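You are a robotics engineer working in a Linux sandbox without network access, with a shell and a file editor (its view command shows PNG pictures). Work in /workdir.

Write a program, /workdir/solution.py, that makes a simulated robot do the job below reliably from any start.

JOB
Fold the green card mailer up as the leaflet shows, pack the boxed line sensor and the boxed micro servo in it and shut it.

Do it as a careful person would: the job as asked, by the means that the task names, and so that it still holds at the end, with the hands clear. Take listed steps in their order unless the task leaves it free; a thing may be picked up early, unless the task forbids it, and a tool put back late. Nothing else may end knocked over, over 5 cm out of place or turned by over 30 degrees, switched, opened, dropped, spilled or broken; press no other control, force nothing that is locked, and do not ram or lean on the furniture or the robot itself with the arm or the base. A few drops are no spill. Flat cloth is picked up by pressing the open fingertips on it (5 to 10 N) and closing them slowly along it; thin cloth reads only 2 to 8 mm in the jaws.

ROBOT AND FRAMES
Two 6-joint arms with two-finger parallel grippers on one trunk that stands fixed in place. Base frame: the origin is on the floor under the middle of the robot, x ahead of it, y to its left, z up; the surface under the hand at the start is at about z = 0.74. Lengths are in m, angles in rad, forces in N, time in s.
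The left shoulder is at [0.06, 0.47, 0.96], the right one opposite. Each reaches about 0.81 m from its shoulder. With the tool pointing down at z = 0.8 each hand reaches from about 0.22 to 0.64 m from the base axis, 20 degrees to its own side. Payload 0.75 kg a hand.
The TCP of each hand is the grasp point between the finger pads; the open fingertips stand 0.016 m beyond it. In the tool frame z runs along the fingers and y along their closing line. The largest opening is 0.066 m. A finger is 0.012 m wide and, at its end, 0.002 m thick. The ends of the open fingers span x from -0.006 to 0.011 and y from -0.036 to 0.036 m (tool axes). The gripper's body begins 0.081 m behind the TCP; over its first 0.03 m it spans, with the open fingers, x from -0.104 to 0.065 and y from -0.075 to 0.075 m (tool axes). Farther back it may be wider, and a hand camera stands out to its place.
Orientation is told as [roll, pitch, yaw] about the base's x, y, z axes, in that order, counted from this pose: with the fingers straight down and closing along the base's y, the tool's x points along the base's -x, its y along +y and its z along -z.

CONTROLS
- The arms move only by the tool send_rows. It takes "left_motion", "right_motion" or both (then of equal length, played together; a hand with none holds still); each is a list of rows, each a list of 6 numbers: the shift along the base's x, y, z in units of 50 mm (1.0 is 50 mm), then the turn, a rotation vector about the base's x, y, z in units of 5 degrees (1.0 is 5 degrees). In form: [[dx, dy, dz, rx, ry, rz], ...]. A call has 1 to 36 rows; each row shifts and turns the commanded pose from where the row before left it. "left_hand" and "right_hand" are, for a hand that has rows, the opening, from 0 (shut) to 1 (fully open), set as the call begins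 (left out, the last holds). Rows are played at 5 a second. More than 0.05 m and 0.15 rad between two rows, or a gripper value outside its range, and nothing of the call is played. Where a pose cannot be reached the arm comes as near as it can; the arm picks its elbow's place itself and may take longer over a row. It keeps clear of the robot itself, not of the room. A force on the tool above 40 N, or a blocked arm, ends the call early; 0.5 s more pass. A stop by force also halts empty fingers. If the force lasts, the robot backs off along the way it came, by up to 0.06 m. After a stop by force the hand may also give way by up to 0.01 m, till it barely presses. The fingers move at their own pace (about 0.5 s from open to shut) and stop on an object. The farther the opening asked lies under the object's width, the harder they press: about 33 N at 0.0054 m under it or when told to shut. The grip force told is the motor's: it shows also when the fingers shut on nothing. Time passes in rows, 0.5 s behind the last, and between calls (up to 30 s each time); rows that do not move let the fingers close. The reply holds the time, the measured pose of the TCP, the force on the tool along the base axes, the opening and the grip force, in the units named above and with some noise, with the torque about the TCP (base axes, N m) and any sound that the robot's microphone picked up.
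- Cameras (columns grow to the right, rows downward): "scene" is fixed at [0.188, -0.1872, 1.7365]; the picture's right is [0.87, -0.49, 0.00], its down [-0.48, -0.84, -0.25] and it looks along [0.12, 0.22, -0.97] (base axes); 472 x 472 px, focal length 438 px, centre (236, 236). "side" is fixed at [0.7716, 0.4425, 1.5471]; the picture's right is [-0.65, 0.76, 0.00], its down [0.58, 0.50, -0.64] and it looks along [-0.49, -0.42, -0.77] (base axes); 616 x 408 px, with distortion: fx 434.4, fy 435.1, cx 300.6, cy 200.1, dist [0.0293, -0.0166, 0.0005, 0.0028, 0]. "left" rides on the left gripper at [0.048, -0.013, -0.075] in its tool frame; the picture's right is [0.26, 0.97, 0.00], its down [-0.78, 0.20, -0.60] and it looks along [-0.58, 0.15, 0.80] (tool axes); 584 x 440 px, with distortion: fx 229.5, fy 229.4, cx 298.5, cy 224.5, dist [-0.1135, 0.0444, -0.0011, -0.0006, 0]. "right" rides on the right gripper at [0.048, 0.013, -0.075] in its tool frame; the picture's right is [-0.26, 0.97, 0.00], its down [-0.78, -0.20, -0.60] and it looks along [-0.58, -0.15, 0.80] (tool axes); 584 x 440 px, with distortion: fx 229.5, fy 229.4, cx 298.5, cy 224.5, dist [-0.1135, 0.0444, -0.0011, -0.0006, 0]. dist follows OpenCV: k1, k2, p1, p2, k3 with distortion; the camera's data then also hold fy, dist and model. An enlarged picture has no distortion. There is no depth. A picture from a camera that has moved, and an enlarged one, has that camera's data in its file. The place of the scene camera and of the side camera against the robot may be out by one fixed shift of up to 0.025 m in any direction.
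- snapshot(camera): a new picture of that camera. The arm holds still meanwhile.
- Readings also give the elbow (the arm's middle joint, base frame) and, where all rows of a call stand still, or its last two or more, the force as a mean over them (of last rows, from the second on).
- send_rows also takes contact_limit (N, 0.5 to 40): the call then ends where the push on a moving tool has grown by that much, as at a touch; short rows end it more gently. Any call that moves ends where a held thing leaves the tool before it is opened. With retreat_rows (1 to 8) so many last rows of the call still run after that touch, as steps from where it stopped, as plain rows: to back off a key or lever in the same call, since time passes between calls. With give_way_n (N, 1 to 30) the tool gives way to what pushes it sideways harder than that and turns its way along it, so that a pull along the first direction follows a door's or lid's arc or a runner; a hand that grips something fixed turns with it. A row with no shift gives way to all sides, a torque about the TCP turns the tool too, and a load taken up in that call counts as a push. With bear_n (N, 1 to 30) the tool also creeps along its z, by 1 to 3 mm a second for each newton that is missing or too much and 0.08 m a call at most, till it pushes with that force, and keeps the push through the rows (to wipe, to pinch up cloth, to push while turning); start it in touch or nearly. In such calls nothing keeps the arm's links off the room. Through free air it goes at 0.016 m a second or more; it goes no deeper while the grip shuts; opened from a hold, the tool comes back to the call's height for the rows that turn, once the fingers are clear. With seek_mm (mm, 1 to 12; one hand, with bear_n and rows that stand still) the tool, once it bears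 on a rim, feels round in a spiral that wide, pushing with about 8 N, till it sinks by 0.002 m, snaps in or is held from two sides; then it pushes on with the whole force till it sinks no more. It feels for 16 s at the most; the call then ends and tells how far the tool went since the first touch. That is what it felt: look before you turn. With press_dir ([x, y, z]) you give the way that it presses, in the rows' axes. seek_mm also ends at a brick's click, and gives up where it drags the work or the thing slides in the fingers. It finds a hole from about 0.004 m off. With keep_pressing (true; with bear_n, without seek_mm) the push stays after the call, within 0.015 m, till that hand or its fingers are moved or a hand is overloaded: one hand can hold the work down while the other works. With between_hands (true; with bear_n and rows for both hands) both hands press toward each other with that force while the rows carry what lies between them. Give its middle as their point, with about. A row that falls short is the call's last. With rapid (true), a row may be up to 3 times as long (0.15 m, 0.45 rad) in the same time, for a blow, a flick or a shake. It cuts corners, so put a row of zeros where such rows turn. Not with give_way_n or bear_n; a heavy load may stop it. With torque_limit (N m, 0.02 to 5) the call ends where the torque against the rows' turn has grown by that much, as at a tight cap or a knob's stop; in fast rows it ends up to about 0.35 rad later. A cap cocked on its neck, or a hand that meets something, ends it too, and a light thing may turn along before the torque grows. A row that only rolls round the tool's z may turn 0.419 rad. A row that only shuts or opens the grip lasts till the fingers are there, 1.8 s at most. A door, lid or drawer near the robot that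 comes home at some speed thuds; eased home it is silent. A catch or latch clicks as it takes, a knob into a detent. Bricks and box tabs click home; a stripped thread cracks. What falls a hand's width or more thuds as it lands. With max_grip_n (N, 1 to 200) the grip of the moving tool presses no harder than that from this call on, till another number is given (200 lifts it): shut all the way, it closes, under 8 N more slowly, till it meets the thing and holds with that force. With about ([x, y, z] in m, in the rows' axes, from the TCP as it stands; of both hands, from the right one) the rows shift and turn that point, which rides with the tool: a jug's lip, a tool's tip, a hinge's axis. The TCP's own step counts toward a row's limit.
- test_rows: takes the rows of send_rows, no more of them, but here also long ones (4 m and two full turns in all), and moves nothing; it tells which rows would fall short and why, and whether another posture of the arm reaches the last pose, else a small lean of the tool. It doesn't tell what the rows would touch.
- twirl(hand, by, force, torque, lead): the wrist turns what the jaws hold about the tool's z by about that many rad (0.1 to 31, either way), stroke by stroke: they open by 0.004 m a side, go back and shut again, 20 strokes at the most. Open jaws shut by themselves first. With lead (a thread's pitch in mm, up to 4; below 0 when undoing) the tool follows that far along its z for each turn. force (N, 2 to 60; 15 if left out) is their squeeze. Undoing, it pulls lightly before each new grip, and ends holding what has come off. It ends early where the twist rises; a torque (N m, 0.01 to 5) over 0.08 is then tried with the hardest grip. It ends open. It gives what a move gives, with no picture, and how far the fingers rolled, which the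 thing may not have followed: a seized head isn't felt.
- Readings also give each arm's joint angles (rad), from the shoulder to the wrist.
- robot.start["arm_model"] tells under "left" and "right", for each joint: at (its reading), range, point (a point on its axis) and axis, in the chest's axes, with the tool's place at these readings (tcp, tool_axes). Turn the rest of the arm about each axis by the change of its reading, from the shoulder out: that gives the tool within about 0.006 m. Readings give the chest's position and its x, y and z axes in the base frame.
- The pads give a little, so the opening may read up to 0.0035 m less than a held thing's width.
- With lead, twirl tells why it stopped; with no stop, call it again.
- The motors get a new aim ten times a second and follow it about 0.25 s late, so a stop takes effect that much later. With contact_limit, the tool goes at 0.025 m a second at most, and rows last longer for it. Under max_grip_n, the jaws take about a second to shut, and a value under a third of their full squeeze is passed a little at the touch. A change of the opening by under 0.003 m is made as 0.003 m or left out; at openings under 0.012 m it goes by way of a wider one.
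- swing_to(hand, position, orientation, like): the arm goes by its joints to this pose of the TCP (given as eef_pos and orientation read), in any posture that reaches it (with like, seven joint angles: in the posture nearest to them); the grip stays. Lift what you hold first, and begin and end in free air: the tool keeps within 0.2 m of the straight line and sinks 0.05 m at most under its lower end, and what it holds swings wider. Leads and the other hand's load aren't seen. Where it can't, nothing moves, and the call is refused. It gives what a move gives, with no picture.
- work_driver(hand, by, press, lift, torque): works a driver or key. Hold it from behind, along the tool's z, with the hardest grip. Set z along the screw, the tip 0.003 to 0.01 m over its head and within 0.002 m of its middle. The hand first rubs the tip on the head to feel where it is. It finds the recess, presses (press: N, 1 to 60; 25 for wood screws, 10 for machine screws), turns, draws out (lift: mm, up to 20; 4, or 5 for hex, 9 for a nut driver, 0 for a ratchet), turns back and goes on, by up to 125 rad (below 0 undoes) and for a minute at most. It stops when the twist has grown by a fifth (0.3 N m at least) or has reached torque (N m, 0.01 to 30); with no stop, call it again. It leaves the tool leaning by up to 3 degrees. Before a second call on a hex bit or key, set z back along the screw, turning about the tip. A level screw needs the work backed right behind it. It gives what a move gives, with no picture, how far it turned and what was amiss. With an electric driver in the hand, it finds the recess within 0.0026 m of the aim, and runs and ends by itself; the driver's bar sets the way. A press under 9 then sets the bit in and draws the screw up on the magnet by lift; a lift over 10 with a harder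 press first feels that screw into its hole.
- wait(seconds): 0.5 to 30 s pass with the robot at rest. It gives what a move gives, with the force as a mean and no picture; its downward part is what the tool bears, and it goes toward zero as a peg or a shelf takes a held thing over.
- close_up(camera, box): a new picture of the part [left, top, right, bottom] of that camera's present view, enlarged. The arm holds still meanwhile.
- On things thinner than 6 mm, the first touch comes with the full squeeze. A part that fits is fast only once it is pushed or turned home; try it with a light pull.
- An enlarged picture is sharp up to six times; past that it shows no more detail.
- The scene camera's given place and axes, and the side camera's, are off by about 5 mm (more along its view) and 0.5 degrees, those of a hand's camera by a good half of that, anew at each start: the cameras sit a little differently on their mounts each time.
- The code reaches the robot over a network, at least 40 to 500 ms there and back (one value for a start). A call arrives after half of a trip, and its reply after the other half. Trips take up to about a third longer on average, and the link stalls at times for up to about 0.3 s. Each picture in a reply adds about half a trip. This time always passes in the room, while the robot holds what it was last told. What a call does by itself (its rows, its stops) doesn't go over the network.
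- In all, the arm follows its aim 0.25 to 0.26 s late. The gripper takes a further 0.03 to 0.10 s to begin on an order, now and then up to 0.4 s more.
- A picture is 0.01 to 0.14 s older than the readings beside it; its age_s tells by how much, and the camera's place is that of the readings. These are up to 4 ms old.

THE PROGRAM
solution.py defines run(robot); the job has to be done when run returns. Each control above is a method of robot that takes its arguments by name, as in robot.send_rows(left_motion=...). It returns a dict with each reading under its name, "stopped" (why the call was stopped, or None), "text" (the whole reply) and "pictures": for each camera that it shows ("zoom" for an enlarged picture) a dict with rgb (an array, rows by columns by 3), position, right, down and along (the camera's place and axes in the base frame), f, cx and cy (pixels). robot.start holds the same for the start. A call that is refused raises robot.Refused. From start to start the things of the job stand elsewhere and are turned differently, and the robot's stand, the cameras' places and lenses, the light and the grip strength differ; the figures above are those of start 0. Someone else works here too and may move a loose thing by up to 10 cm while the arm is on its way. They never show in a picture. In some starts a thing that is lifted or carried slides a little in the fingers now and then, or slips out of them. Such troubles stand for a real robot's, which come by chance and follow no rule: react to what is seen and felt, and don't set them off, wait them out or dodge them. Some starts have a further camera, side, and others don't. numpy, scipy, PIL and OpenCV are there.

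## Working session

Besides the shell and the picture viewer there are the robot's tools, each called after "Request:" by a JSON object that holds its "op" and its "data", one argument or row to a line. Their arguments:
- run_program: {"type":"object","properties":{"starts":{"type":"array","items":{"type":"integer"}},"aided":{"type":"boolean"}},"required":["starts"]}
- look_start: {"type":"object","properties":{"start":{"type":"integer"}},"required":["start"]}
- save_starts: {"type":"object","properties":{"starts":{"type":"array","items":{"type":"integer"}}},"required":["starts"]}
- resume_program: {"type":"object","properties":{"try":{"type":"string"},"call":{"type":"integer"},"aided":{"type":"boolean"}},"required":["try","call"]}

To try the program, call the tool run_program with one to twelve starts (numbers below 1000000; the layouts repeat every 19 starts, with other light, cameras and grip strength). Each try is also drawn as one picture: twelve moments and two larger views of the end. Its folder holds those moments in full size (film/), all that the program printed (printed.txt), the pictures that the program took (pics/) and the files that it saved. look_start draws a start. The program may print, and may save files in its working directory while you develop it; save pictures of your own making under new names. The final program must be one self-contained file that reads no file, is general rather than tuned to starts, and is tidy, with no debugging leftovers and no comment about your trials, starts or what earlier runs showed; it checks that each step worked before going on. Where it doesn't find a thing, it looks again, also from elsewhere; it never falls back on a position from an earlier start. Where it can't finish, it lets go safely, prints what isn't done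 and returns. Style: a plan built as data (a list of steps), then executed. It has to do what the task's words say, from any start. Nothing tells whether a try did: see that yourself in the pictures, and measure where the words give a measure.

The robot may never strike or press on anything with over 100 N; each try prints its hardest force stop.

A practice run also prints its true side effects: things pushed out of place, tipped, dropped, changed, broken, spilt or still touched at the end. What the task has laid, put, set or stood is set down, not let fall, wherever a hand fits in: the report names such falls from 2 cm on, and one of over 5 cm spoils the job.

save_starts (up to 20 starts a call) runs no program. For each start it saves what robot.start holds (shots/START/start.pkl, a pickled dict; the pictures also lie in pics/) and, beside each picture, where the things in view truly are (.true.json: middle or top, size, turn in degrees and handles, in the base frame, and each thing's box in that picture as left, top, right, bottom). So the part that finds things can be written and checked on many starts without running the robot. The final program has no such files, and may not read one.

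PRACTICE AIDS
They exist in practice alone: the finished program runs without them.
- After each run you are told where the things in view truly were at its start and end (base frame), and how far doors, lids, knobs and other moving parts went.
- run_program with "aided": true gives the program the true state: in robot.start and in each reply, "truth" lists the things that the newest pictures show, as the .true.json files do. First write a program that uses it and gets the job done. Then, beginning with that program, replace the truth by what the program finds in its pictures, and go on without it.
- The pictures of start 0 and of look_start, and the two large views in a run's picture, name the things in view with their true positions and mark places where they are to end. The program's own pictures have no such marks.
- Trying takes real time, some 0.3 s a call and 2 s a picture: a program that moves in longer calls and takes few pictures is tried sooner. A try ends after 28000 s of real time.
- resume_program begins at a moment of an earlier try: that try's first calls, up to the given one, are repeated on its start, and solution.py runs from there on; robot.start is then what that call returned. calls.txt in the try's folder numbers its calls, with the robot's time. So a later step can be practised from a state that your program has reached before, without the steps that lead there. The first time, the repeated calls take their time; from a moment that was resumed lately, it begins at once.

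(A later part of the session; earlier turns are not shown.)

```bash
cd /workdir; ls f; wc f/*.py
```

```text
a_base.py
b_model.py
c_vision.py
d_motion.py
dev.py
dry.py
e_job.py
ed.py
g_moves.py
h_plan.py
margins.py
mk.sh
t_cal.py
t_look.py
   143    775   5460 f/a_base.py
   116    684   5390 f/b_model.py
   297   1889  15512 f/c_vision.py
   197   1157  10275 f/d_motion.py
   128    530   7648 f/dev.py
    66    344   5171 f/dry.py
   250   1487  13257 f/e_job.py
     3     13    260 f/ed.py
   544   4115  30615 f/g_moves.py
   150    793   6855 f/h_plan.py
    36    137   1784 f/margins.py
    21     80   1356 f/t_cal.py
    34    148   2923 f/t_look.py
  1985  12152 106506 total
```

```bash
cd /workdir/f; cat a_base.py b_model.py
```

```text
"""Fold the card mailer, pack the two boxed parts in it and shut it.

PLAN, at the end of this file, lists the steps. Before each step the cameras measure where the mailer lies and how
far each of its creases is bent; the first step whose result is not there yet is then carried out.

Lengths are in mm, forces in N, joint angles in rad and all other angles in degrees. The work frame is the robot's
base frame with z counted from the bench top. The mailer's frame has its origin under the middle of the base panel,
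u pointing from the front wall to the lid and v to the left.
"""
import re
from collections import Counter, namedtuple
from functools import partial

import cv2
import numpy as np
from scipy.spatial.transform import Rotation

BENCH = np.array([0, 0, 740.0])
U, V, Z = np.eye(3)
HANDS = ('left', 'right')
SIGN = {'left': 1, 'right': -1}
OTHER = {'left': 'right', 'right': 'left'}


class Setback(Exception):
    """A step did not go as planned; the hands withdraw and the mailer is looked at again."""


class GiveUp(Exception):
    """The job cannot be finished."""


# ---------------------------------------------------------------------------------------------------- geometry

def rot(vector):
    """The matrix of a rotation vector (rad)."""
    return cv2.Rodrigues(np.asarray(vector, float))[0]


def rotvec(matrix):
    return Rotation.from_matrix(matrix).as_rotvec()


def turn(axis, degrees):
    return rot(axis * np.radians(degrees))


def cos_sin(degrees):
    return np.cos(np.radians(degrees)), np.sin(np.radians(degrees))


def unit(vector):
    return np.asarray(vector, float) / np.linalg.norm(vector)


def leaning(du, dv, roll):
    """The axes of a hand that stands du and dv degrees towards +u and +v of its fingertips, closing at roll from u."""
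    return frame(-np.array([*np.tan(np.radians([du, dv])), 1]), (*cos_sin(roll), 0))


def frame(z, y):
    """The tool's axes with the fingers along z, closing as nearly as possible along y."""
    z = unit(z)
    y = unit(y - z * np.dot(y, z))
    return np.column_stack([np.cross(y, z), y, z])


def least_squares(residuals, spread, tolerances):
    """Robust Gauss-Newton fit of unknowns that lie about zero with the given spread; one round for each tolerance."""
    x = np.zeros(len(spread))
    for tolerance in tolerances:
        r = residuals(x)
        slope = np.column_stack([(residuals(x + step) - r) / step.sum() for step in np.diag(spread * 4e-3)])
        weighted = slope.T / (1 + (r / tolerance) ** 2)
        information = weighted @ slope + np.diag(spread ** -2.0)
        x = x - np.linalg.solve(information, weighted @ r + x / spread ** 2)
    return x, np.linalg.inv(information)


def climb(score, x, steps, halvings):
    """Pattern search for the highest score."""
    x, steps, best = np.array(x, float), np.array(steps, float), score(x)
    for _ in range(halvings + 1):
        for _ in range(12):
            before = best
            for step in np.vstack([np.diag(steps), -np.diag(steps)]):
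                value = score(x + step)
                if value > best:
                    x, best = x + step, value
            if best == before:
                break
        steps /= 2
    return x


# ---------------------------------------------------------------------------------------------------- the arms

SHOULDER = {hand: np.array([60, 470 * SIGN[hand], 220.0]) for hand in HANDS}
UPPER_ARM, FOREARM, WRIST_TO_TCP = np.array([59.55, 0, 300]), 300.0, 199.7
TOOL_ON_WRIST = np.array([[0, 0, 1.0], [0, 1, 0], [-1, 0, 0]])
TCP_TO_TIP = np.array([3.6, 0, 15.6])
FULL_GAP, FULL_GRIP = 66.6, 200
LEAST_ROLL = -3.25


def linkage(hand, q):
    """The point between the fingertips, the tool's axes, the elbow and the wrist at these joint angles."""
    mirror = -SIGN[hand]
    upper = rot(Z * mirror * q[0]) @ rot(V * q[1])
    fore = upper @ rot(V * (q[2] - np.pi / 2))
    axes = fore @ rot(U * mirror * q[3]) @ rot(V * q[4]) @ rot(U * mirror * q[5]) @ TOOL_ON_WRIST
    elbow = SHOULDER[hand] + upper @ UPPER_ARM
    wrist = elbow + FOREARM * fore[:, 0]
    return wrist + axes @ (WRIST_TO_TCP * Z + TCP_TO_TIP), axes, elbow, wrist


def tip_pose(hand, q):
    return linkage(hand, q)[:2]


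def joints_for(hand, tip, axes):
    """The joint angles that put the fingertips there, elbow up; None if that is out of reach."""
    wrist = tip - axes @ (WRIST_TO_TCP * Z + TCP_TO_TIP) - SHOULDER[hand]
    upper, span, out = np.linalg.norm(UPPER_ARM), np.linalg.norm(wrist), np.hypot(*wrist[:2])
    if span > upper + FOREARM:
        return None
    heading = np.arctan2(wrist[1], wrist[0])
    rise = np.arctan2(wrist[2], out) + np.arccos((upper ** 2 + span ** 2 - FOREARM ** 2) / (2 * upper * span))
    dip = np.arctan2(upper * np.sin(rise) - wrist[2], out - upper * np.cos(rise))
    shoulder = np.pi / 2 - rise - np.arctan2(UPPER_ARM[0], UPPER_ARM[2])
    m = (rot(Z * heading) @ rot(V * dip)).T @ axes @ TOOL_ON_WRIST.T
    mirror = -SIGN[hand]
    roll = (mirror * np.arctan2(m[0, 1], m[0, 2]) - LEAST_ROLL) % (2 * np.pi) + LEAST_ROLL
    return np.array([mirror * heading, shoulder, dip - shoulder + np.pi / 2, mirror * np.arctan2(m[1, 0], -m[2, 0]),
                     np.arccos(np.clip(m[0, 0], -1, 1)), roll])


def tip_slopes(hand, q):
    """How far the fingertips move per rad of each joint."""
    tip = tip_pose(hand, q)[0]
    return np.column_stack([(tip_pose(hand, q + step)[0] - tip) / 1e-5 for step in np.eye(6) * 1e-5])


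# ---------------------------------------------------------------------------------------------------- the mailer

HALF_CARD = 1.5
Panel = namedtuple('Panel', 'parent hinge axis outline')


def blank():
    """The panels of the flat blank, each after the panel it hangs on."""
    def whole(half):
        return half + [(u, -v) for u, v in reversed(half)]

    notch = [(-113.4 + 11 * c, 11.2 * s) for c, s in map(cos_sin, (15, 45, 70, 90))]
    ear = [(57.6, 89.9), (57.6, 135.8), (61.8, 140.3), (95.5, 140.2), (109.8, 115), (111.2, 89.9)]
    wing = [(116.5, 81.85), (117.7, 90.7), (121.6, 99.2), (128, 107.6), (137, 116.3), (149, 125.1), (160.8, 132.3),
            (193.5, 132.3), (212.2, 81.85)]
    tuck = [(217.4, 77.7), (249, 77.7), (257.2, 76), (264.8, 70.9), (269.2, 64.1), (270.9, 55.8)]
    panels = {'base': (None, 0 * U, U, whole([(-54, 93.3), (54.1, 93.3)])),
              'front': ('base', -54 * U, V, whole(notch + [(-113.4, 91.2), (-54, 91.2)])),
              'back': ('base', 54.1 * U, -V, whole([(54.1, 91.2), (114.3, 91.2)])),
              'lid': ('back', 113 * U, -V, whole([(113, 83.3), (218.8, 83.3)])),
              'tuck': ('lid', 217.4 * U, -V, whole(tuck))}
    for side, sign in SIGN.items():
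        for name, parent, hinge, outline in (
                ('outer', 'base', 93.3, [(-55.6, 93.3), (-55.6, 153.8), (55.6, 153.8), (55.6, 93.3)]),
                ('top', f'{side} outer', 152.3, [(-51.5, 152.3), (-51.5, 159.2), (51.5, 159.2), (51.5, 152.3)]),
                ('inner', f'{side} top', 159.15, [(-51.4, 159.2), (-48.4, 216.9), (48.4, 216.9), (51.4, 159.2)]),
                ('front ear', 'front', 89.9, [(-u, v) for u, v in ear]),
                ('back ear', 'back', 89.9, ear),
                ('wing', 'lid', 81.85, wing)):
            panels[f'{side} {name}'] = (parent, sign * hinge * V, sign * U, [(u, sign * v) for u, v in outline])
    return {name: Panel(parent, hinge, axis, np.array([(u, v, 0.0) for u, v in outline]))
            for name, (parent, hinge, axis, outline) in panels.items()}


PANELS = blank()
NAMES = list(PANELS)
CREASES = NAMES[1:]
CORNERS = np.vstack([panel.outline for panel in PANELS.values()])
CORNER_OWNER = np.repeat(np.arange(len(NAMES)), [len(panel.outline) for panel in PANELS.values()])
CORNER_SPLITS = np.flatnonzero(np.diff(CORNER_OWNER)) + 1
CHART_ORIGIN, CHART_SCALE = np.array([-130, -230]), 2


def chart():
    """A raster of the flat blank that tells which panel lies where (-1: none)."""
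    owner = np.full((920, 840), -1, np.int16)
    for index, panel in enumerate(PANELS.values()):
        cv2.fillPoly(owner, [np.int32(np.round((panel.outline[:, :2] - CHART_ORIGIN) * CHART_SCALE))], index)
    return owner


CHART = chart()


def panel_at(points):
    cell = np.round((points[..., :2] - CHART_ORIGIN) * CHART_SCALE).clip(0, np.array(CHART.shape[::-1]) - 1).astype(int)
    return CHART[cell[..., 1], cell[..., 0]]


def rim(pitch=4.0):
    """Points along the panels' outlines: owner, place, direction, outward normal, and whether it is a cut edge."""
    rows = []
    for index, panel in enumerate(PANELS.values()):
        for a, b in zip(panel.outline, np.roll(panel.outline, -1, 0)):
            along = unit(b - a)
            out = np.cross(along, Z) * np.sign(cv2.contourArea(np.float32(panel.outline[:, :2]), True))
            count = max(1, int((np.linalg.norm(b - a) - 2) / pitch))
            for point in a + np.outer((np.arange(count) + 0.5) / count, b - a):
                at_tab = abs(point[1]) > 216 and 15 < abs(point[0]) < 41
                if not at_tab:
                    rows.append((index, point, along, out, panel_at(point + out) < 0))
    return namedtuple('Rim', 'owner point along out cut')(*map(np.array, zip(*rows)))


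RIM = rim()


def hanging_on(name):
    """The indices of a panel and of all that move with it."""
    family = [name]
    for other, panel in PANELS.items():
        if panel.parent in family:
            family.append(other)
    return [NAMES.index(member) for member in family]


def fold_up(fold):
    """Rotation and shift of every panel in the mailer's frame, for the given crease angles."""
    placed = {'base': (np.eye(3), HALF_CARD * Z)}
    for name in CREASES:
        parent, hinge, axis, _ = PANELS[name]
        (axes, shift), bend = placed[parent], turn(axis, fold.get(name, 0))
        placed[name] = (axes @ bend, shift + axes @ (hinge - bend @ hinge))
    return tuple(map(np.array, zip(*placed.values())))


def carried(placed, owner, points):
    """Where points of the flat blank get to with their panels."""
    return np.einsum('nij,nj->ni', placed[0][owner], points) + placed[1][owner]


def on_panel(name, fold, point, axes=np.eye(3)):
    turned, shift = (part[NAMES.index(name)] for part in fold_up(fold))
    return turned @ point + shift, turned @ axes


def card_on_rays(placed, eye, points):
    """For each panel and each ray from the eye through a point: how far before the point it is hit (nan: missed)."""
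    axes, shift = placed
    start = np.einsum('kij,ki->kj', axes, eye - shift)[:, None]
    ray = (points - eye) @ axes
    share = -start[..., 2] / np.where(np.abs(ray[..., 2]) < 1e-6, 1e-6, ray[..., 2])
    hit = (share > 0) & (panel_at(start + share[..., None] * ray) == np.arange(len(NAMES))[:, None])
    return np.where(hit, (1 - share) * np.linalg.norm(points - eye, axis=1), np.nan)
```

```bash
cd /workdir/f; cat c_vision.py d_motion.py
```

```text
# ---------------------------------------------------------------------------------------------------- seeing

class Camera(namedtuple('Camera', 'eye axes f centre')):
    """A pinhole camera; the columns of axes are the picture's right, its down and the line of sight."""

    @classmethod
    def of(cls, picture):
        return cls(np.array(picture['position']) * 1000 - BENCH,
                   np.column_stack([picture['right'], picture['down'], picture['along']]),
                   picture['f'], np.array([picture['cx'], picture['cy']]))

    def depth(self, points):
        return (points - self.eye) @ self.axes[:, 2]

    def range(self):
        """Roughly how far away the bench is in the middle of the picture."""
        return self.eye[2] / max(-self.axes[2, 2], 0.7)

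    def across(self, points):
        return (points - self.eye) @ self.axes[:, :2]

    def project(self, points):
        return self.centre + self.f * self.across(points) / np.maximum(self.depth(points), 10)[..., None]

    def from_mailer(self, pose):
        """The same camera in the frame of a mailer at (x, y, yaw)."""
        back = turn(Z, -pose[2])
        return self._replace(eye=back @ (self.eye - (*pose[:2], 0)), axes=back @ self.axes)

    def nudged(self, change, pivot):
        """The camera turned by change[3:] (rad) about a pivot and shifted by change[:3]."""
        turned = rot(change[3:])
        return self._replace(eye=pivot + turned @ (self.eye - pivot) + change[:3], axes=turned @ self.axes)


class View:
    """A picture sorted into green card, things that are surely not the card, and the rest."""
    SHRINK = 3

    def __init__(self, camera, rgb):
        self.camera = camera
        self.rgb = cv2.GaussianBlur(rgb.astype(np.float32), (0, 0), 0.8)
        red, green, blue = cv2.split(self.rgb)
        card = (green > 1.1 * red + 4) & (green > 1.1 * blue + 3)
        clear = (red > 95) & (red > 0.97 * green)
        vote = card.astype(np.float32) - clear
        self.layers = cv2.merge([(red - green) / (red + green + 30), vote])
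        self.votes = cv2.resize(vote, None, fx=1 / self.SHRINK, fy=1 / self.SHRINK, interpolation=cv2.INTER_AREA)

    def cover(self, camera, polygons):
        """A mask, in the size of votes, of what these polygons hide."""
        mask = np.zeros(self.votes.shape, np.uint8)
        for polygon in polygons:
            pixels = (camera.project(polygon) / self.SHRINK - 0.5).clip(-2000, 2000)
            cv2.fillPoly(mask, [np.int32(pixels * 16)], 1, shift=4)
        return mask

    def overlap(self, pose, polygons):
        """The area (mm2) of card less that of other things within the mailer's silhouette."""
        cell = self.SHRINK * self.camera.range() / self.camera.f
        return float(np.vdot(self.votes, self.cover(self.camera.from_mailer(pose), polygons))) * cell ** 2

    def edges(self, camera, placed, reach, panels=range(len(NAMES))):
        """Look for the rim of the panels within reach (mm) of where it should show."""
        chosen = np.isin(RIM.owner, panels)
        owner, local, along, out, cut = (column[chosen] for column in RIM)
        place = carried(placed, owner, local)
        along, out = (np.einsum('nij,nj->ni', placed[0][owner], way) for way in (along, out))
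        face, sight = placed[0][owner][:, :, 2], camera.eye - place
        across = np.cross(along, sight)
        across *= (np.sign((across * out).sum(1)) / np.linalg.norm(across, axis=1))[:, None]
        layer = HALF_CARD * np.sign(np.where(cut, (face * sight).sum(1), (face * across).sum(1)))
        place, local = place + layer[:, None] * face, local + np.outer(layer, Z)
        before = card_on_rays(placed, camera.eye, place)
        before[owner, np.arange(len(owner))] = np.nan
        beyond, within = (np.isfinite(card_on_rays(placed, camera.eye, place + step * across)).any(0) for step in (2, -3))
        shows_cut = cut & ((out * sight).sum(1) > 0.35 * np.linalg.norm(sight, axis=1))
        shows_cut &= panel_at(local + 5 * RIM.out[chosen]) < 0
        pixel, scale = camera.project(place), camera.f / np.maximum(camera.depth(place), 10)
        usable = ~(before > 3).any(0) & within & (shows_cut | ~beyond) & (camera.depth(place) > 30)
        usable &= ((pixel > 3) & (pixel < np.array(self.rgb.shape[1::-1]) - 3)).all(1)
        if not usable.any():
            return Edges(owner[:0], local[:0], pixel[:0], scale[:0], owner[:0])
        owner, local, place, along, across, pixel, scale = (
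            column[usable] for column in (owner, local, place, along, across, pixel, scale))
        normal = (camera.project(place + 0.1 * along) - pixel)[:, ::-1] * (1, -1)
        normal *= (np.sign((normal * (camera.project(place + across) - pixel)).sum(1))
                   / (np.linalg.norm(normal, axis=1) + 1e-9))[:, None]
        shift, verdict = self.steps(pixel, normal, reach * scale + 0.5)
        return Edges(owner, local, normal / scale[:, None], ((pixel * normal).sum(1) + shift) / scale, verdict)

    def steps(self, pixel, normal, reach):
        """Along each normal, the step from green to another colour: its offset, and 1, -1 (none) or 0 (can't tell)."""
        half = int(min(reach.max(), 40)) + 4
        offsets = np.arange(-half, half + 1)
        line = np.float32(pixel[:, None] + offsets[:, None] * normal[:, None] - 0.5)
        warmth, vote = cv2.split(cv2.remap(self.layers, line, None, cv2.INTER_LINEAR, borderMode=cv2.BORDER_REPLICATE))
        rise = warmth[:, 2:] - warmth[:, :-2]
        distance = np.abs(offsets[3:-3]) / reach[:, None]
        peak = (rise[:, 2:-2] >= rise[:, 1:-3]) & (rise[:, 2:-2] >= rise[:, 3:-1]) & (rise[:, 2:-2] > 0.045)
        merit = np.where(peak & (vote[:, :-6] > 0.5) & (distance <= 1), rise[:, 2:-2] * (1 - distance / 2), 0)
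        rows, best = np.arange(len(pixel)), merit.argmax(1) + 2
        a, b, c = (rise[rows, best + k] for k in (-1, 0, 1))
        shift = offsets[best + 1] + (0.5 * (a - c) / np.minimum(a - 2 * b + c, -1e-4)).clip(-1, 1)
        plain = np.abs(vote[:, half - 3:half + 4]).mean(1) > 0.7
        return shift, np.where(merit.max(1) > 0, 1, -plain.astype(int))


class Edges(namedtuple('Edges', 'owner local normal found verdict')):
    """Rim points with the picture lines on which they were found."""

    def misfit(self, camera, placed):
        """How far (mm) the points that were found lie from their lines."""
        off = (camera.project(carried(placed, self.owner, self.local)) * self.normal).sum(1) - self.found
        return off[self.verdict > 0]


def side_rolled(fold, side):
    return fold[f'{side} outer'] > 75 and fold[f'{side} top'] + fold[f'{side} inner'] > 155


def outlines(fold):
    return np.split(carried(fold_up(fold), CORNER_OWNER, CORNERS), CORNER_SPLITS)


class Tracker:
    """Fits the hinged model of the mailer to a set of views."""
    RANGES = {'front': (-4, 110), 'back': (-4, 110), 'lid': (-12, 100), 'tuck': (-8, 125), 'outer': (-4, 100),
              'top': (-4, 100), 'inner': (-4, 112), 'ear': (-48, 112), 'wing': (-16, 112)}
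    EDGE_WORTH = 20

    def __init__(self, views, pose, fold, limits=()):
        self.views, self.pose = views, np.array(pose, float)
        self.limits = {**{crease: self.RANGES[crease.split()[-1]] for crease in CREASES}, **dict(limits)}
        self.fold = self.within_limits(fold)

    def within_limits(self, fold):
        return {crease: float(np.clip(angle, *self.limits[crease])) for crease, angle in fold.items()}

    def open_to_view(self, panels):
        """Those of the panels that are not shut in a side wall."""
        hidden = [f'{side} {end} ear' for side in HANDS for end in ('front', 'back') if side_rolled(self.fold, side)]
        return [index for index in panels if NAMES[index] not in hidden]

    def overlap(self, pose, polygons):
        return sum(view.overlap(pose, polygons) for view in self.views)

    def edges(self, fold, reach, panels=range(len(NAMES))):
        placed, panels = fold_up(fold), self.open_to_view(panels)
        return [view.edges(view.camera.from_mailer(self.pose), placed, reach, panels) for view in self.views]

    def search(self):
        """Try the whole reach of the arms."""
        grid = [(x, y, yaw) for x in range(250, 520, 30) for y in range(-210, 240, 30) for yaw in range(-48, 49, 16)]
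        self.pose = max(grid, key=partial(self.overlap, polygons=outlines(self.fold)))
        self.slide(16)

    def slide(self, step=6):
        self.pose = climb(partial(self.overlap, polygons=outlines(self.fold)), self.pose, (step, step, step / 2), 2)

    def scan(self, crease, by_edges, inertia=0.6):
        """Try one crease through its whole range."""
        family = hanging_on(crease)

        def score(angle):
            fold = {**self.fold, crease: angle}
            value = self.overlap(self.pose, outlines(fold)) - inertia * abs(angle - self.fold[crease])
            if by_edges:
                value += self.EDGE_WORTH * sum(edges.verdict.sum() for edges in self.edges(fold, 1.8, family))
            return value

        angles = np.arange(*self.limits[crease], 4.0)
        if crease.endswith('ear'):
            angles = angles[abs(angles) > 10]  # in line with its wall, an ear mimics the edge of the side flap
        self.fold[crease] = max([self.fold[crease], *angles], key=score)

    def refine(self, reaches, creases=CREASES):
        play = {name: min(np.ptp(self.limits[name]) / 6, 1.5 if name.endswith('top') else 6) for name in creases}
        creases = [name for name in creases if play[name] > 0]
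        spread = np.array([10, 10, 4] + [play[name] for name in creases])
        for reach in reaches:
            found = self.edges(self.fold, reach)

            def moved(x):
                return self.pose + x[:3], {**self.fold, **{name: self.fold[name] + d for name, d in zip(creases, x[3:])}}

            def misfit(x):
                pose, fold = moved(x)
                placed = fold_up(fold)
                return np.concatenate([edges.misfit(view.camera.from_mailer(pose), placed)
                                       for view, edges in zip(self.views, found)]) / 1.5

            self.pose, fold = moved(least_squares(misfit, spread, [reach / 5] * 2)[0])
            self.fold = self.within_limits(fold)

    def tally(self):
        """For each panel, at how many rim points an edge shows, and at how many it plainly does not."""
        found = self.edges(self.fold, 1.8)
        owner, verdict = (np.concatenate([getattr(edges, part) for edges in found]) for part in ('owner', 'verdict'))
        return (np.bincount(owner[verdict == sign], minlength=len(NAMES)) for sign in (1, -1))

    def quality(self):
        hits, misses = self.tally()
        return hits.sum() / (hits.sum() + misses.sum() + 10)

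    def lock_on(self):
        """Refine from up to three starting places, as the rim can catch on the wrong edges."""
        pose, fold, trials = self.pose, self.fold, []
        for shift in (0, -7, 7):
            self.pose, self.fold = pose + (shift, 0, 0), fold
            self.refine((8, 5, 3))
            trials.append((self.quality(), self.pose, self.fold))
            if trials[-1][0] > 0.8:
                break
        _, self.pose, self.fold = max(trials, key=lambda trial: trial[0])

    def fit(self, changed=()):
        """Fit pose and creases; those named may have changed by any amount. Returns the share of the rim that fits."""
        self.slide()
        for _ in range(2):
            for crease in changed:
                self.scan(crease, by_edges=False)
            self.slide(3)
        self.lock_on()
        for again in range(2):
            hits, misses = self.tally()
            doubtful = [name for name, hit, miss in zip(CREASES, hits[1:], misses[1:])
                        if miss > 0.5 * hit + 2 or (name in changed and not again)]
            for crease in doubtful:
                self.scan(crease, True, 0.6 if crease in changed else 4)
            self.refine((4, 2.5) if doubtful else (2.5,))
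            if not doubtful:
                break
        return self.quality()


def sight_blank(view, pose, spread):
    """Measure a camera's place against the flat blank: the camera in its frame, a pivot, and the covariance."""
    camera = view.camera.from_mailer(pose)
    pivot = camera.eye + camera.range() * camera.axes[:, 2]
    placed, change = fold_up({}), np.zeros(6)
    for reach in (14, 9, 6, 4, 2.5, 1.5):
        edges = view.edges(camera.nudged(change, pivot), placed, reach)
        if (edges.verdict > 0).sum() < 40:
            return None
        change, covariance = least_squares(lambda x: edges.misfit(camera.nudged(x, pivot), placed) / 0.5, spread,
                                           (1000, 2 * reach, reach / 2, reach / 2))
    if (edges.verdict < 0).sum() > 0.3 * (edges.verdict > 0).sum():
        return None
    return camera.nudged(change, pivot), pivot, covariance


Part = namedtuple('Part', 'name size colour berth')
SERVO = Part('boxed micro servo', (58, 36, 17), 'blue', 37)
SENSOR = Part('boxed line sensor', (72, 44, 16), 'orange', -33)


def footprint(part, pose):
    corners = np.array([(1, 1), (1, -1), (-1, -1), (-1, 1)]) * part.size[:2] / 2
    return corners @ turn(Z, pose[2])[:2, :2].T + pose[:2]


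def find_part(view, part, centre, span, cell=1.5):
    """The (x, y, yaw) of a boxed part that lies within span of the centre, or None."""
    length, width, height = part.size
    ticks = np.arange(-span - length, span + length, cell)
    x, y = np.meshgrid(centre[0] + ticks, centre[1] + ticks)
    pixels = np.float32(view.camera.project(np.dstack([x, y, np.full_like(x, height / 2 + 1)])) - 0.5)
    red, green, blue = cv2.split(cv2.remap(view.rgb, pixels, None, cv2.INTER_LINEAR) + 8)
    tint, warm = np.log(red / blue), (red > green) & (green > blue) & (red > 100)
    bench = np.where(warm, tint, np.median(tint[warm]) if warm.any() else 0.7)
    bench = cv2.medianBlur(np.uint8((bench * 100).clip(0, 255)), 2 * int(75 / cell) + 1) / 100
    if part.colour == 'blue':
        coloured = np.float32((blue > 1.3 * red) & (blue > 1.15 * green) & (blue > 70))
    else:
        excess = np.float32((tint - bench.clip(0, min(np.median(bench), 0.95) + 0.15)) * (red > 1.15 * green) * (red > 85))
        strongest = cv2.dilate(cv2.blur(excess, (int(8 / cell),) * 2), np.ones((int(100 / cell),) * 2))
        coloured = ((excess - np.maximum(0.05, 0.4 * strongest - 0.07)) / 0.15).clip(0, 1)
    coloured = cv2.morphologyEx(coloured, cv2.MORPH_CLOSE, np.ones((int(8 / cell),) * 2))
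    label = (tint < 0.5 * bench) & (np.minimum(red, blue) > 0.8 * green) & (green > 110)
    label &= cv2.blur(coloured, (int(24 / cell),) * 2) > 0.04
    evidence = np.where(np.maximum(np.maximum(red, green), blue) < 60, 0, np.maximum(coloured, 0.8 * label) - 0.35)
    density = cv2.blur(coloured, (int(width / cell),) * 2) * cv2.dilate(np.float32(label), np.ones((int(24 / cell),) * 2))
    density[np.maximum(abs(x - centre[0]), abs(y - centre[1])) > span] = 0
    if density.max() < 0.08:
        return None

    def score(pose):
        outline = (footprint(part, pose) - (x[0, 0], y[0, 0])) / cell
        mask = cv2.fillPoly(np.zeros(x.shape, np.uint8), [np.int32(outline * 16)], 1, shift=4)
        return cv2.mean(evidence, mask)[0]

    seed = density.argmax()
    pose = max((climb(score, (x.flat[seed], y.flat[seed], yaw), (8, 8, 12), 3) for yaw in (0, 45, 90, 135)), key=score)
    return pose if score(pose) > 0.1 else None


# ---------------------------------------------------------------------------------------------------- moving

Waypoint = namedtuple('Waypoint', 'tip axes push', defaults=[(0, 0, 0)])


class Arm:
    """One soft arm: turns true fingertip poses and pushes into the rows that bring them about."""
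    STIFFNESS = np.array([43, 265, 227, 78, 37, 10.4]) * 1000
    TRAILING = np.array([5, 11.5, 5, 1, 0, 6]) / 1000
    LIMITS = np.array([(-3, -1.75, 0.3, -3, -1.8, -2.99), (3, 1.185, 3.05, 3, 2.15, 2.99)])

    def __init__(self, hand, reply):
        self.hand = hand
        self.errors = np.zeros(12)  # of the six joint readings, then of the camera's mount (shift, turn)
        self.bias = np.zeros(6)
        self.read(reply)
        self.restart()

    def read(self, reply):
        self.joints = np.delete(reply[f'{self.hand}_joint angles'], 2)
        self.tcp = np.array(reply[f'{self.hand}_eef_pos']) * 1000 - BENCH
        self.axes = Rotation.from_euler('xyz', reply[f'{self.hand}_orientation']).as_matrix() @ np.diag([-1, 1, -1])
        self.gap = reply[f'{self.hand}_grip_width'] * 1000

    def restart(self):
        """At the start and after a stop the arm rests where it is, without any push."""
        self.aim, self.travel = np.r_[self.joints, 0, 0, 0], np.zeros(6)
        self.sent = self.command()

    def pose(self):
        tip, axes = tip_pose(self.hand, self.joints + self.errors[:6])
        return tip + self.tcp + self.axes @ TCP_TO_TIP - tip_pose(self.hand, self.joints)[0], axes

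    def target(self):
        """The true joint angles aimed at, and the push."""
        return self.aim + np.r_[self.errors[:6], 0, 0, 0]

    def trim(self):
        """Learn from how far the hand has come to rest off its aim."""
        (tip, axes), (aim, aim_axes) = self.pose(), tip_pose(self.hand, self.target())
        self.bias += np.r_[0.7 * (tip - aim).clip(-8, 8), 0.4 * rotvec(axes @ aim_axes.T)]

    def sag(self, q):
        tip, axes, elbow, wrist = linkage(self.hand, q)
        outward = unit((wrist - SHOULDER[self.hand]) * (1, 1, 0))
        forearm = (0.7 * (wrist - elbow) + 0.9 * (tip - axes @ (13.6, 0, 135.6) - elbow)) @ outward
        upper = forearm + 2.6 * (elbow - SHOULDER[self.hand]) @ outward
        return np.array([0, 2.0 * upper, 1.3 * forearm, 0, 0, 0]) * 9.81e-6

    def command(self):
        """The TCP pose that brings about the aim, allowing for joint friction, sag and the give under the push."""
        q, push = self.aim[:6], self.aim[6:]
        lead = self.TRAILING * self.travel - self.sag(q) + push @ tip_slopes(self.hand, self.target()[:6]) / self.STIFFNESS
        tip, axes = tip_pose(self.hand, (q + lead).clip(*self.LIMITS))
        axes = rot(-self.bias[3:]) @ axes
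        return tip - self.bias[:3] - axes @ TCP_TO_TIP, axes

    def row(self, target):
        """The next row for send_rows on the way to this target."""
        aim = target - np.r_[self.errors[:6], 0, 0, 0]
        self.travel = (self.travel + (aim - self.aim)[:6] / 0.003).clip(-1, 1)
        self.aim = aim
        tcp, axes = self.command()
        shift, twist = tcp - self.sent[0], rotvec(axes @ self.sent[1].T)
        share = 1 / max(1, np.linalg.norm(shift) / 49, np.linalg.norm(twist) / 0.148)
        self.sent = (self.sent[0] + share * shift, rot(share * twist) @ self.sent[1])
        return [*(share * shift / 50), *(np.degrees(share * twist) / 5)]

    def course(self, waypoints, by_joints, pieces=8):
        """Closely spaced targets through the waypoints, in straight lines or in the joints."""
        def joints(tip, axes):
            q = joints_for(self.hand, tip, axes)
            if q is None:
                raise Setback(f'the {self.hand} hand cannot reach that far')
            return q

        targets = [self.target()]
        for tip, axes, push in waypoints:
            first, last = targets[-1], np.r_[joints(tip, axes), push]
            start, start_axes = tip_pose(self.hand, first)
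            for share in np.arange(1, pieces + 1) / pieces:
                targets.append(first + share * (last - first))
                if not by_joints:
                    targets[-1][:6] = joints(start + share * (tip - start),
                                             rot(share * rotvec(axes @ start_axes.T)) @ start_axes)
        return np.array(targets)

    def durations(self, targets, speed):
        poses = [tip_pose(self.hand, target) for target in targets]
        return [max(np.linalg.norm(b[0] - a[0]) / speed, np.linalg.norm(rotvec(b[1] @ a[1].T)) / min(0.6, speed / 83),
                    change[:6].max() / min(1.0, speed / 50), change[6:].max() / min(15, speed / 2), 1e-6)
                for a, b, change in zip(poses, poses[1:], np.abs(np.diff(targets, axis=0)))]

    def camera(self, nominal, joints, errors):
        """Where the hand's camera truly is, given where the robot takes it to be."""
        (told, told_axes), (tip, axes) = tip_pose(self.hand, joints), tip_pose(self.hand, joints + errors[:6])
        return nominal._replace(eye=tip + axes @ ((nominal.eye - told) @ told_axes + errors[6:9]),
                                axes=axes @ rot(errors[9:]) @ told_axes.T @ nominal.axes)


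class Rig:
    """Both arms and the cameras."""
    ROW_TIME, ROWS_PER_CALL = 0.2, 36

    def __init__(self, robot):
        self.robot = robot
        self.arms = {hand: Arm(hand, robot.start) for hand in HANDS}
        self.scene = Camera.of(robot.start['pictures']['scene'])
        self.shapes = {name: picture['rgb'].shape[1::-1] for name, picture in robot.start['pictures'].items()}
        self.lenses = {name: Camera.of(picture) for name, picture in robot.start['pictures'].items()}
        self.mounts = {hand: ((self.lenses[hand].eye - arm.tcp) @ arm.axes, arm.axes.T @ self.lenses[hand].axes)
                       for hand, arm in self.arms.items()}
        self.clicks = 0

    def note(self, reply):
        for arm in self.arms.values():
            arm.read(reply)
        self.clicks += sum(line.count('click') for line in reply['text'].splitlines() if 'heard' in line)
        return reply

    def wait(self, seconds):
        self.note(self.robot.wait(seconds=seconds))

    def move(self, paths, speed, gaps=None, rest=0, by_joints=False, trim=False, carrying=False, **options):
        """Take the hands through their waypoints together at this speed (mm/s), then stand still for some rows."""
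        count = max(map(len, paths.values()))
        courses = {hand: self.arms[hand].course([Waypoint(*w) for w in path + path[-1:] * (count - len(path))], by_joints)
                   for hand, path in paths.items()}
        clock = np.r_[0, np.cumsum(np.max([self.arms[hand].durations(courses[hand], speed) for hand in paths], 0))]
        ticks = np.r_[np.linspace(0, clock[-1], int(np.ceil(clock[-1] / self.ROW_TIME)) + 1)[1:], [clock[-1]] * rest]
        targets = {hand: np.column_stack([np.interp(ticks, clock, column) for column in course.T])
                   for hand, course in courses.items()}
        options.update({f'{hand}_hand': min(1.0, gap / FULL_GAP) for hand, gap in (gaps or {}).items()})
        self.play(targets, carrying, options)
        if trim:
            for hand in paths:
                self.arms[hand].trim()

    def play(self, targets, carrying, options):
        """Send the rows. Card that slides off a finger stops a call too, and with it the other hand's push;
        the push is then built up again before the move goes on."""
        rest, resumed = list(range(max(map(len, targets.values())))), 0
        while rest:
            rows = {f'{hand}_motion': [self.arms[hand].row(target) for target in course[rest[:self.ROWS_PER_CALL]]]
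                    for hand, course in targets.items()}
            reply = self.note(self.robot.send_rows(**rows, **options))
            stopped = reply['stopped']
            if stopped and 'held thing' in stopped and not carrying and resumed < 6:
                resumed += 1
                rest = rest[np.clip(int(re.search(r'row (\d+)', stopped)[1]) - 2, 0, len(rest) - 1):]
                rest = rest[:1] * 3 + rest
                for hand, arm in self.arms.items():
                    targets.setdefault(hand, np.tile(arm.target(), (rest[-1] + 1, 1)))
                    arm.restart()
            elif stopped or 'out of reach' in reply['text']:
                for hand in HANDS if stopped else targets:
                    self.arms[hand].restart()
                raise Setback(stopped or 'a pose was out of reach')
            else:
                rest = rest[self.ROWS_PER_CALL:]

    def shoot(self, name, points=None):
        """A picture without distortion, narrowed down to the points if there are any."""
        size = np.array(self.shapes[name], float)
        low, high = 0 * size, size
        if points is not None:
            camera = self.scene
            if name in HANDS:
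                (tip, axes), (place, mount_axes) = self.arms[name].pose(), self.mounts[name]
                camera = self.lenses[name]._replace(eye=tip + axes @ (place - TCP_TO_TIP), axes=axes @ mount_axes)
            pixels = camera.project(points).clip(0, size)
            half = size / 2 * np.clip((np.ptp(pixels, axis=0) / size).max(), 1 / 5, 1)
            middle = ((pixels.min(0) + pixels.max(0)) / 2).clip(half, size - half)
            low, high = middle - half, middle + half
        box = [int(round(side)) for side in (*low, *high)]
        return self.robot.close_up(camera=name, box=box)['pictures']['zoom']

    def look(self, name, points=None):
        picture = self.shoot(name, points)
        camera = Camera.of(picture)
        if name in HANDS:
            arm = self.arms[name]
            return View(arm.camera(camera, arm.joints, arm.errors), picture['rgb'])
        return View(camera._replace(eye=self.scene.eye, axes=self.scene.axes), picture['rgb'])


def mirrored(waypoint, hand):
    """A waypoint written for the left hand, as it is for the given one."""
    tip, axes, push = Waypoint(*waypoint)
    mirror = np.diag([1.0, SIGN[hand], 1.0])
    return Waypoint(mirror @ tip, mirror @ axes @ mirror, mirror @ push)


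def both(*waypoints):
    return {hand: [mirrored(waypoint, hand) for waypoint in waypoints] for hand in HANDS}
```

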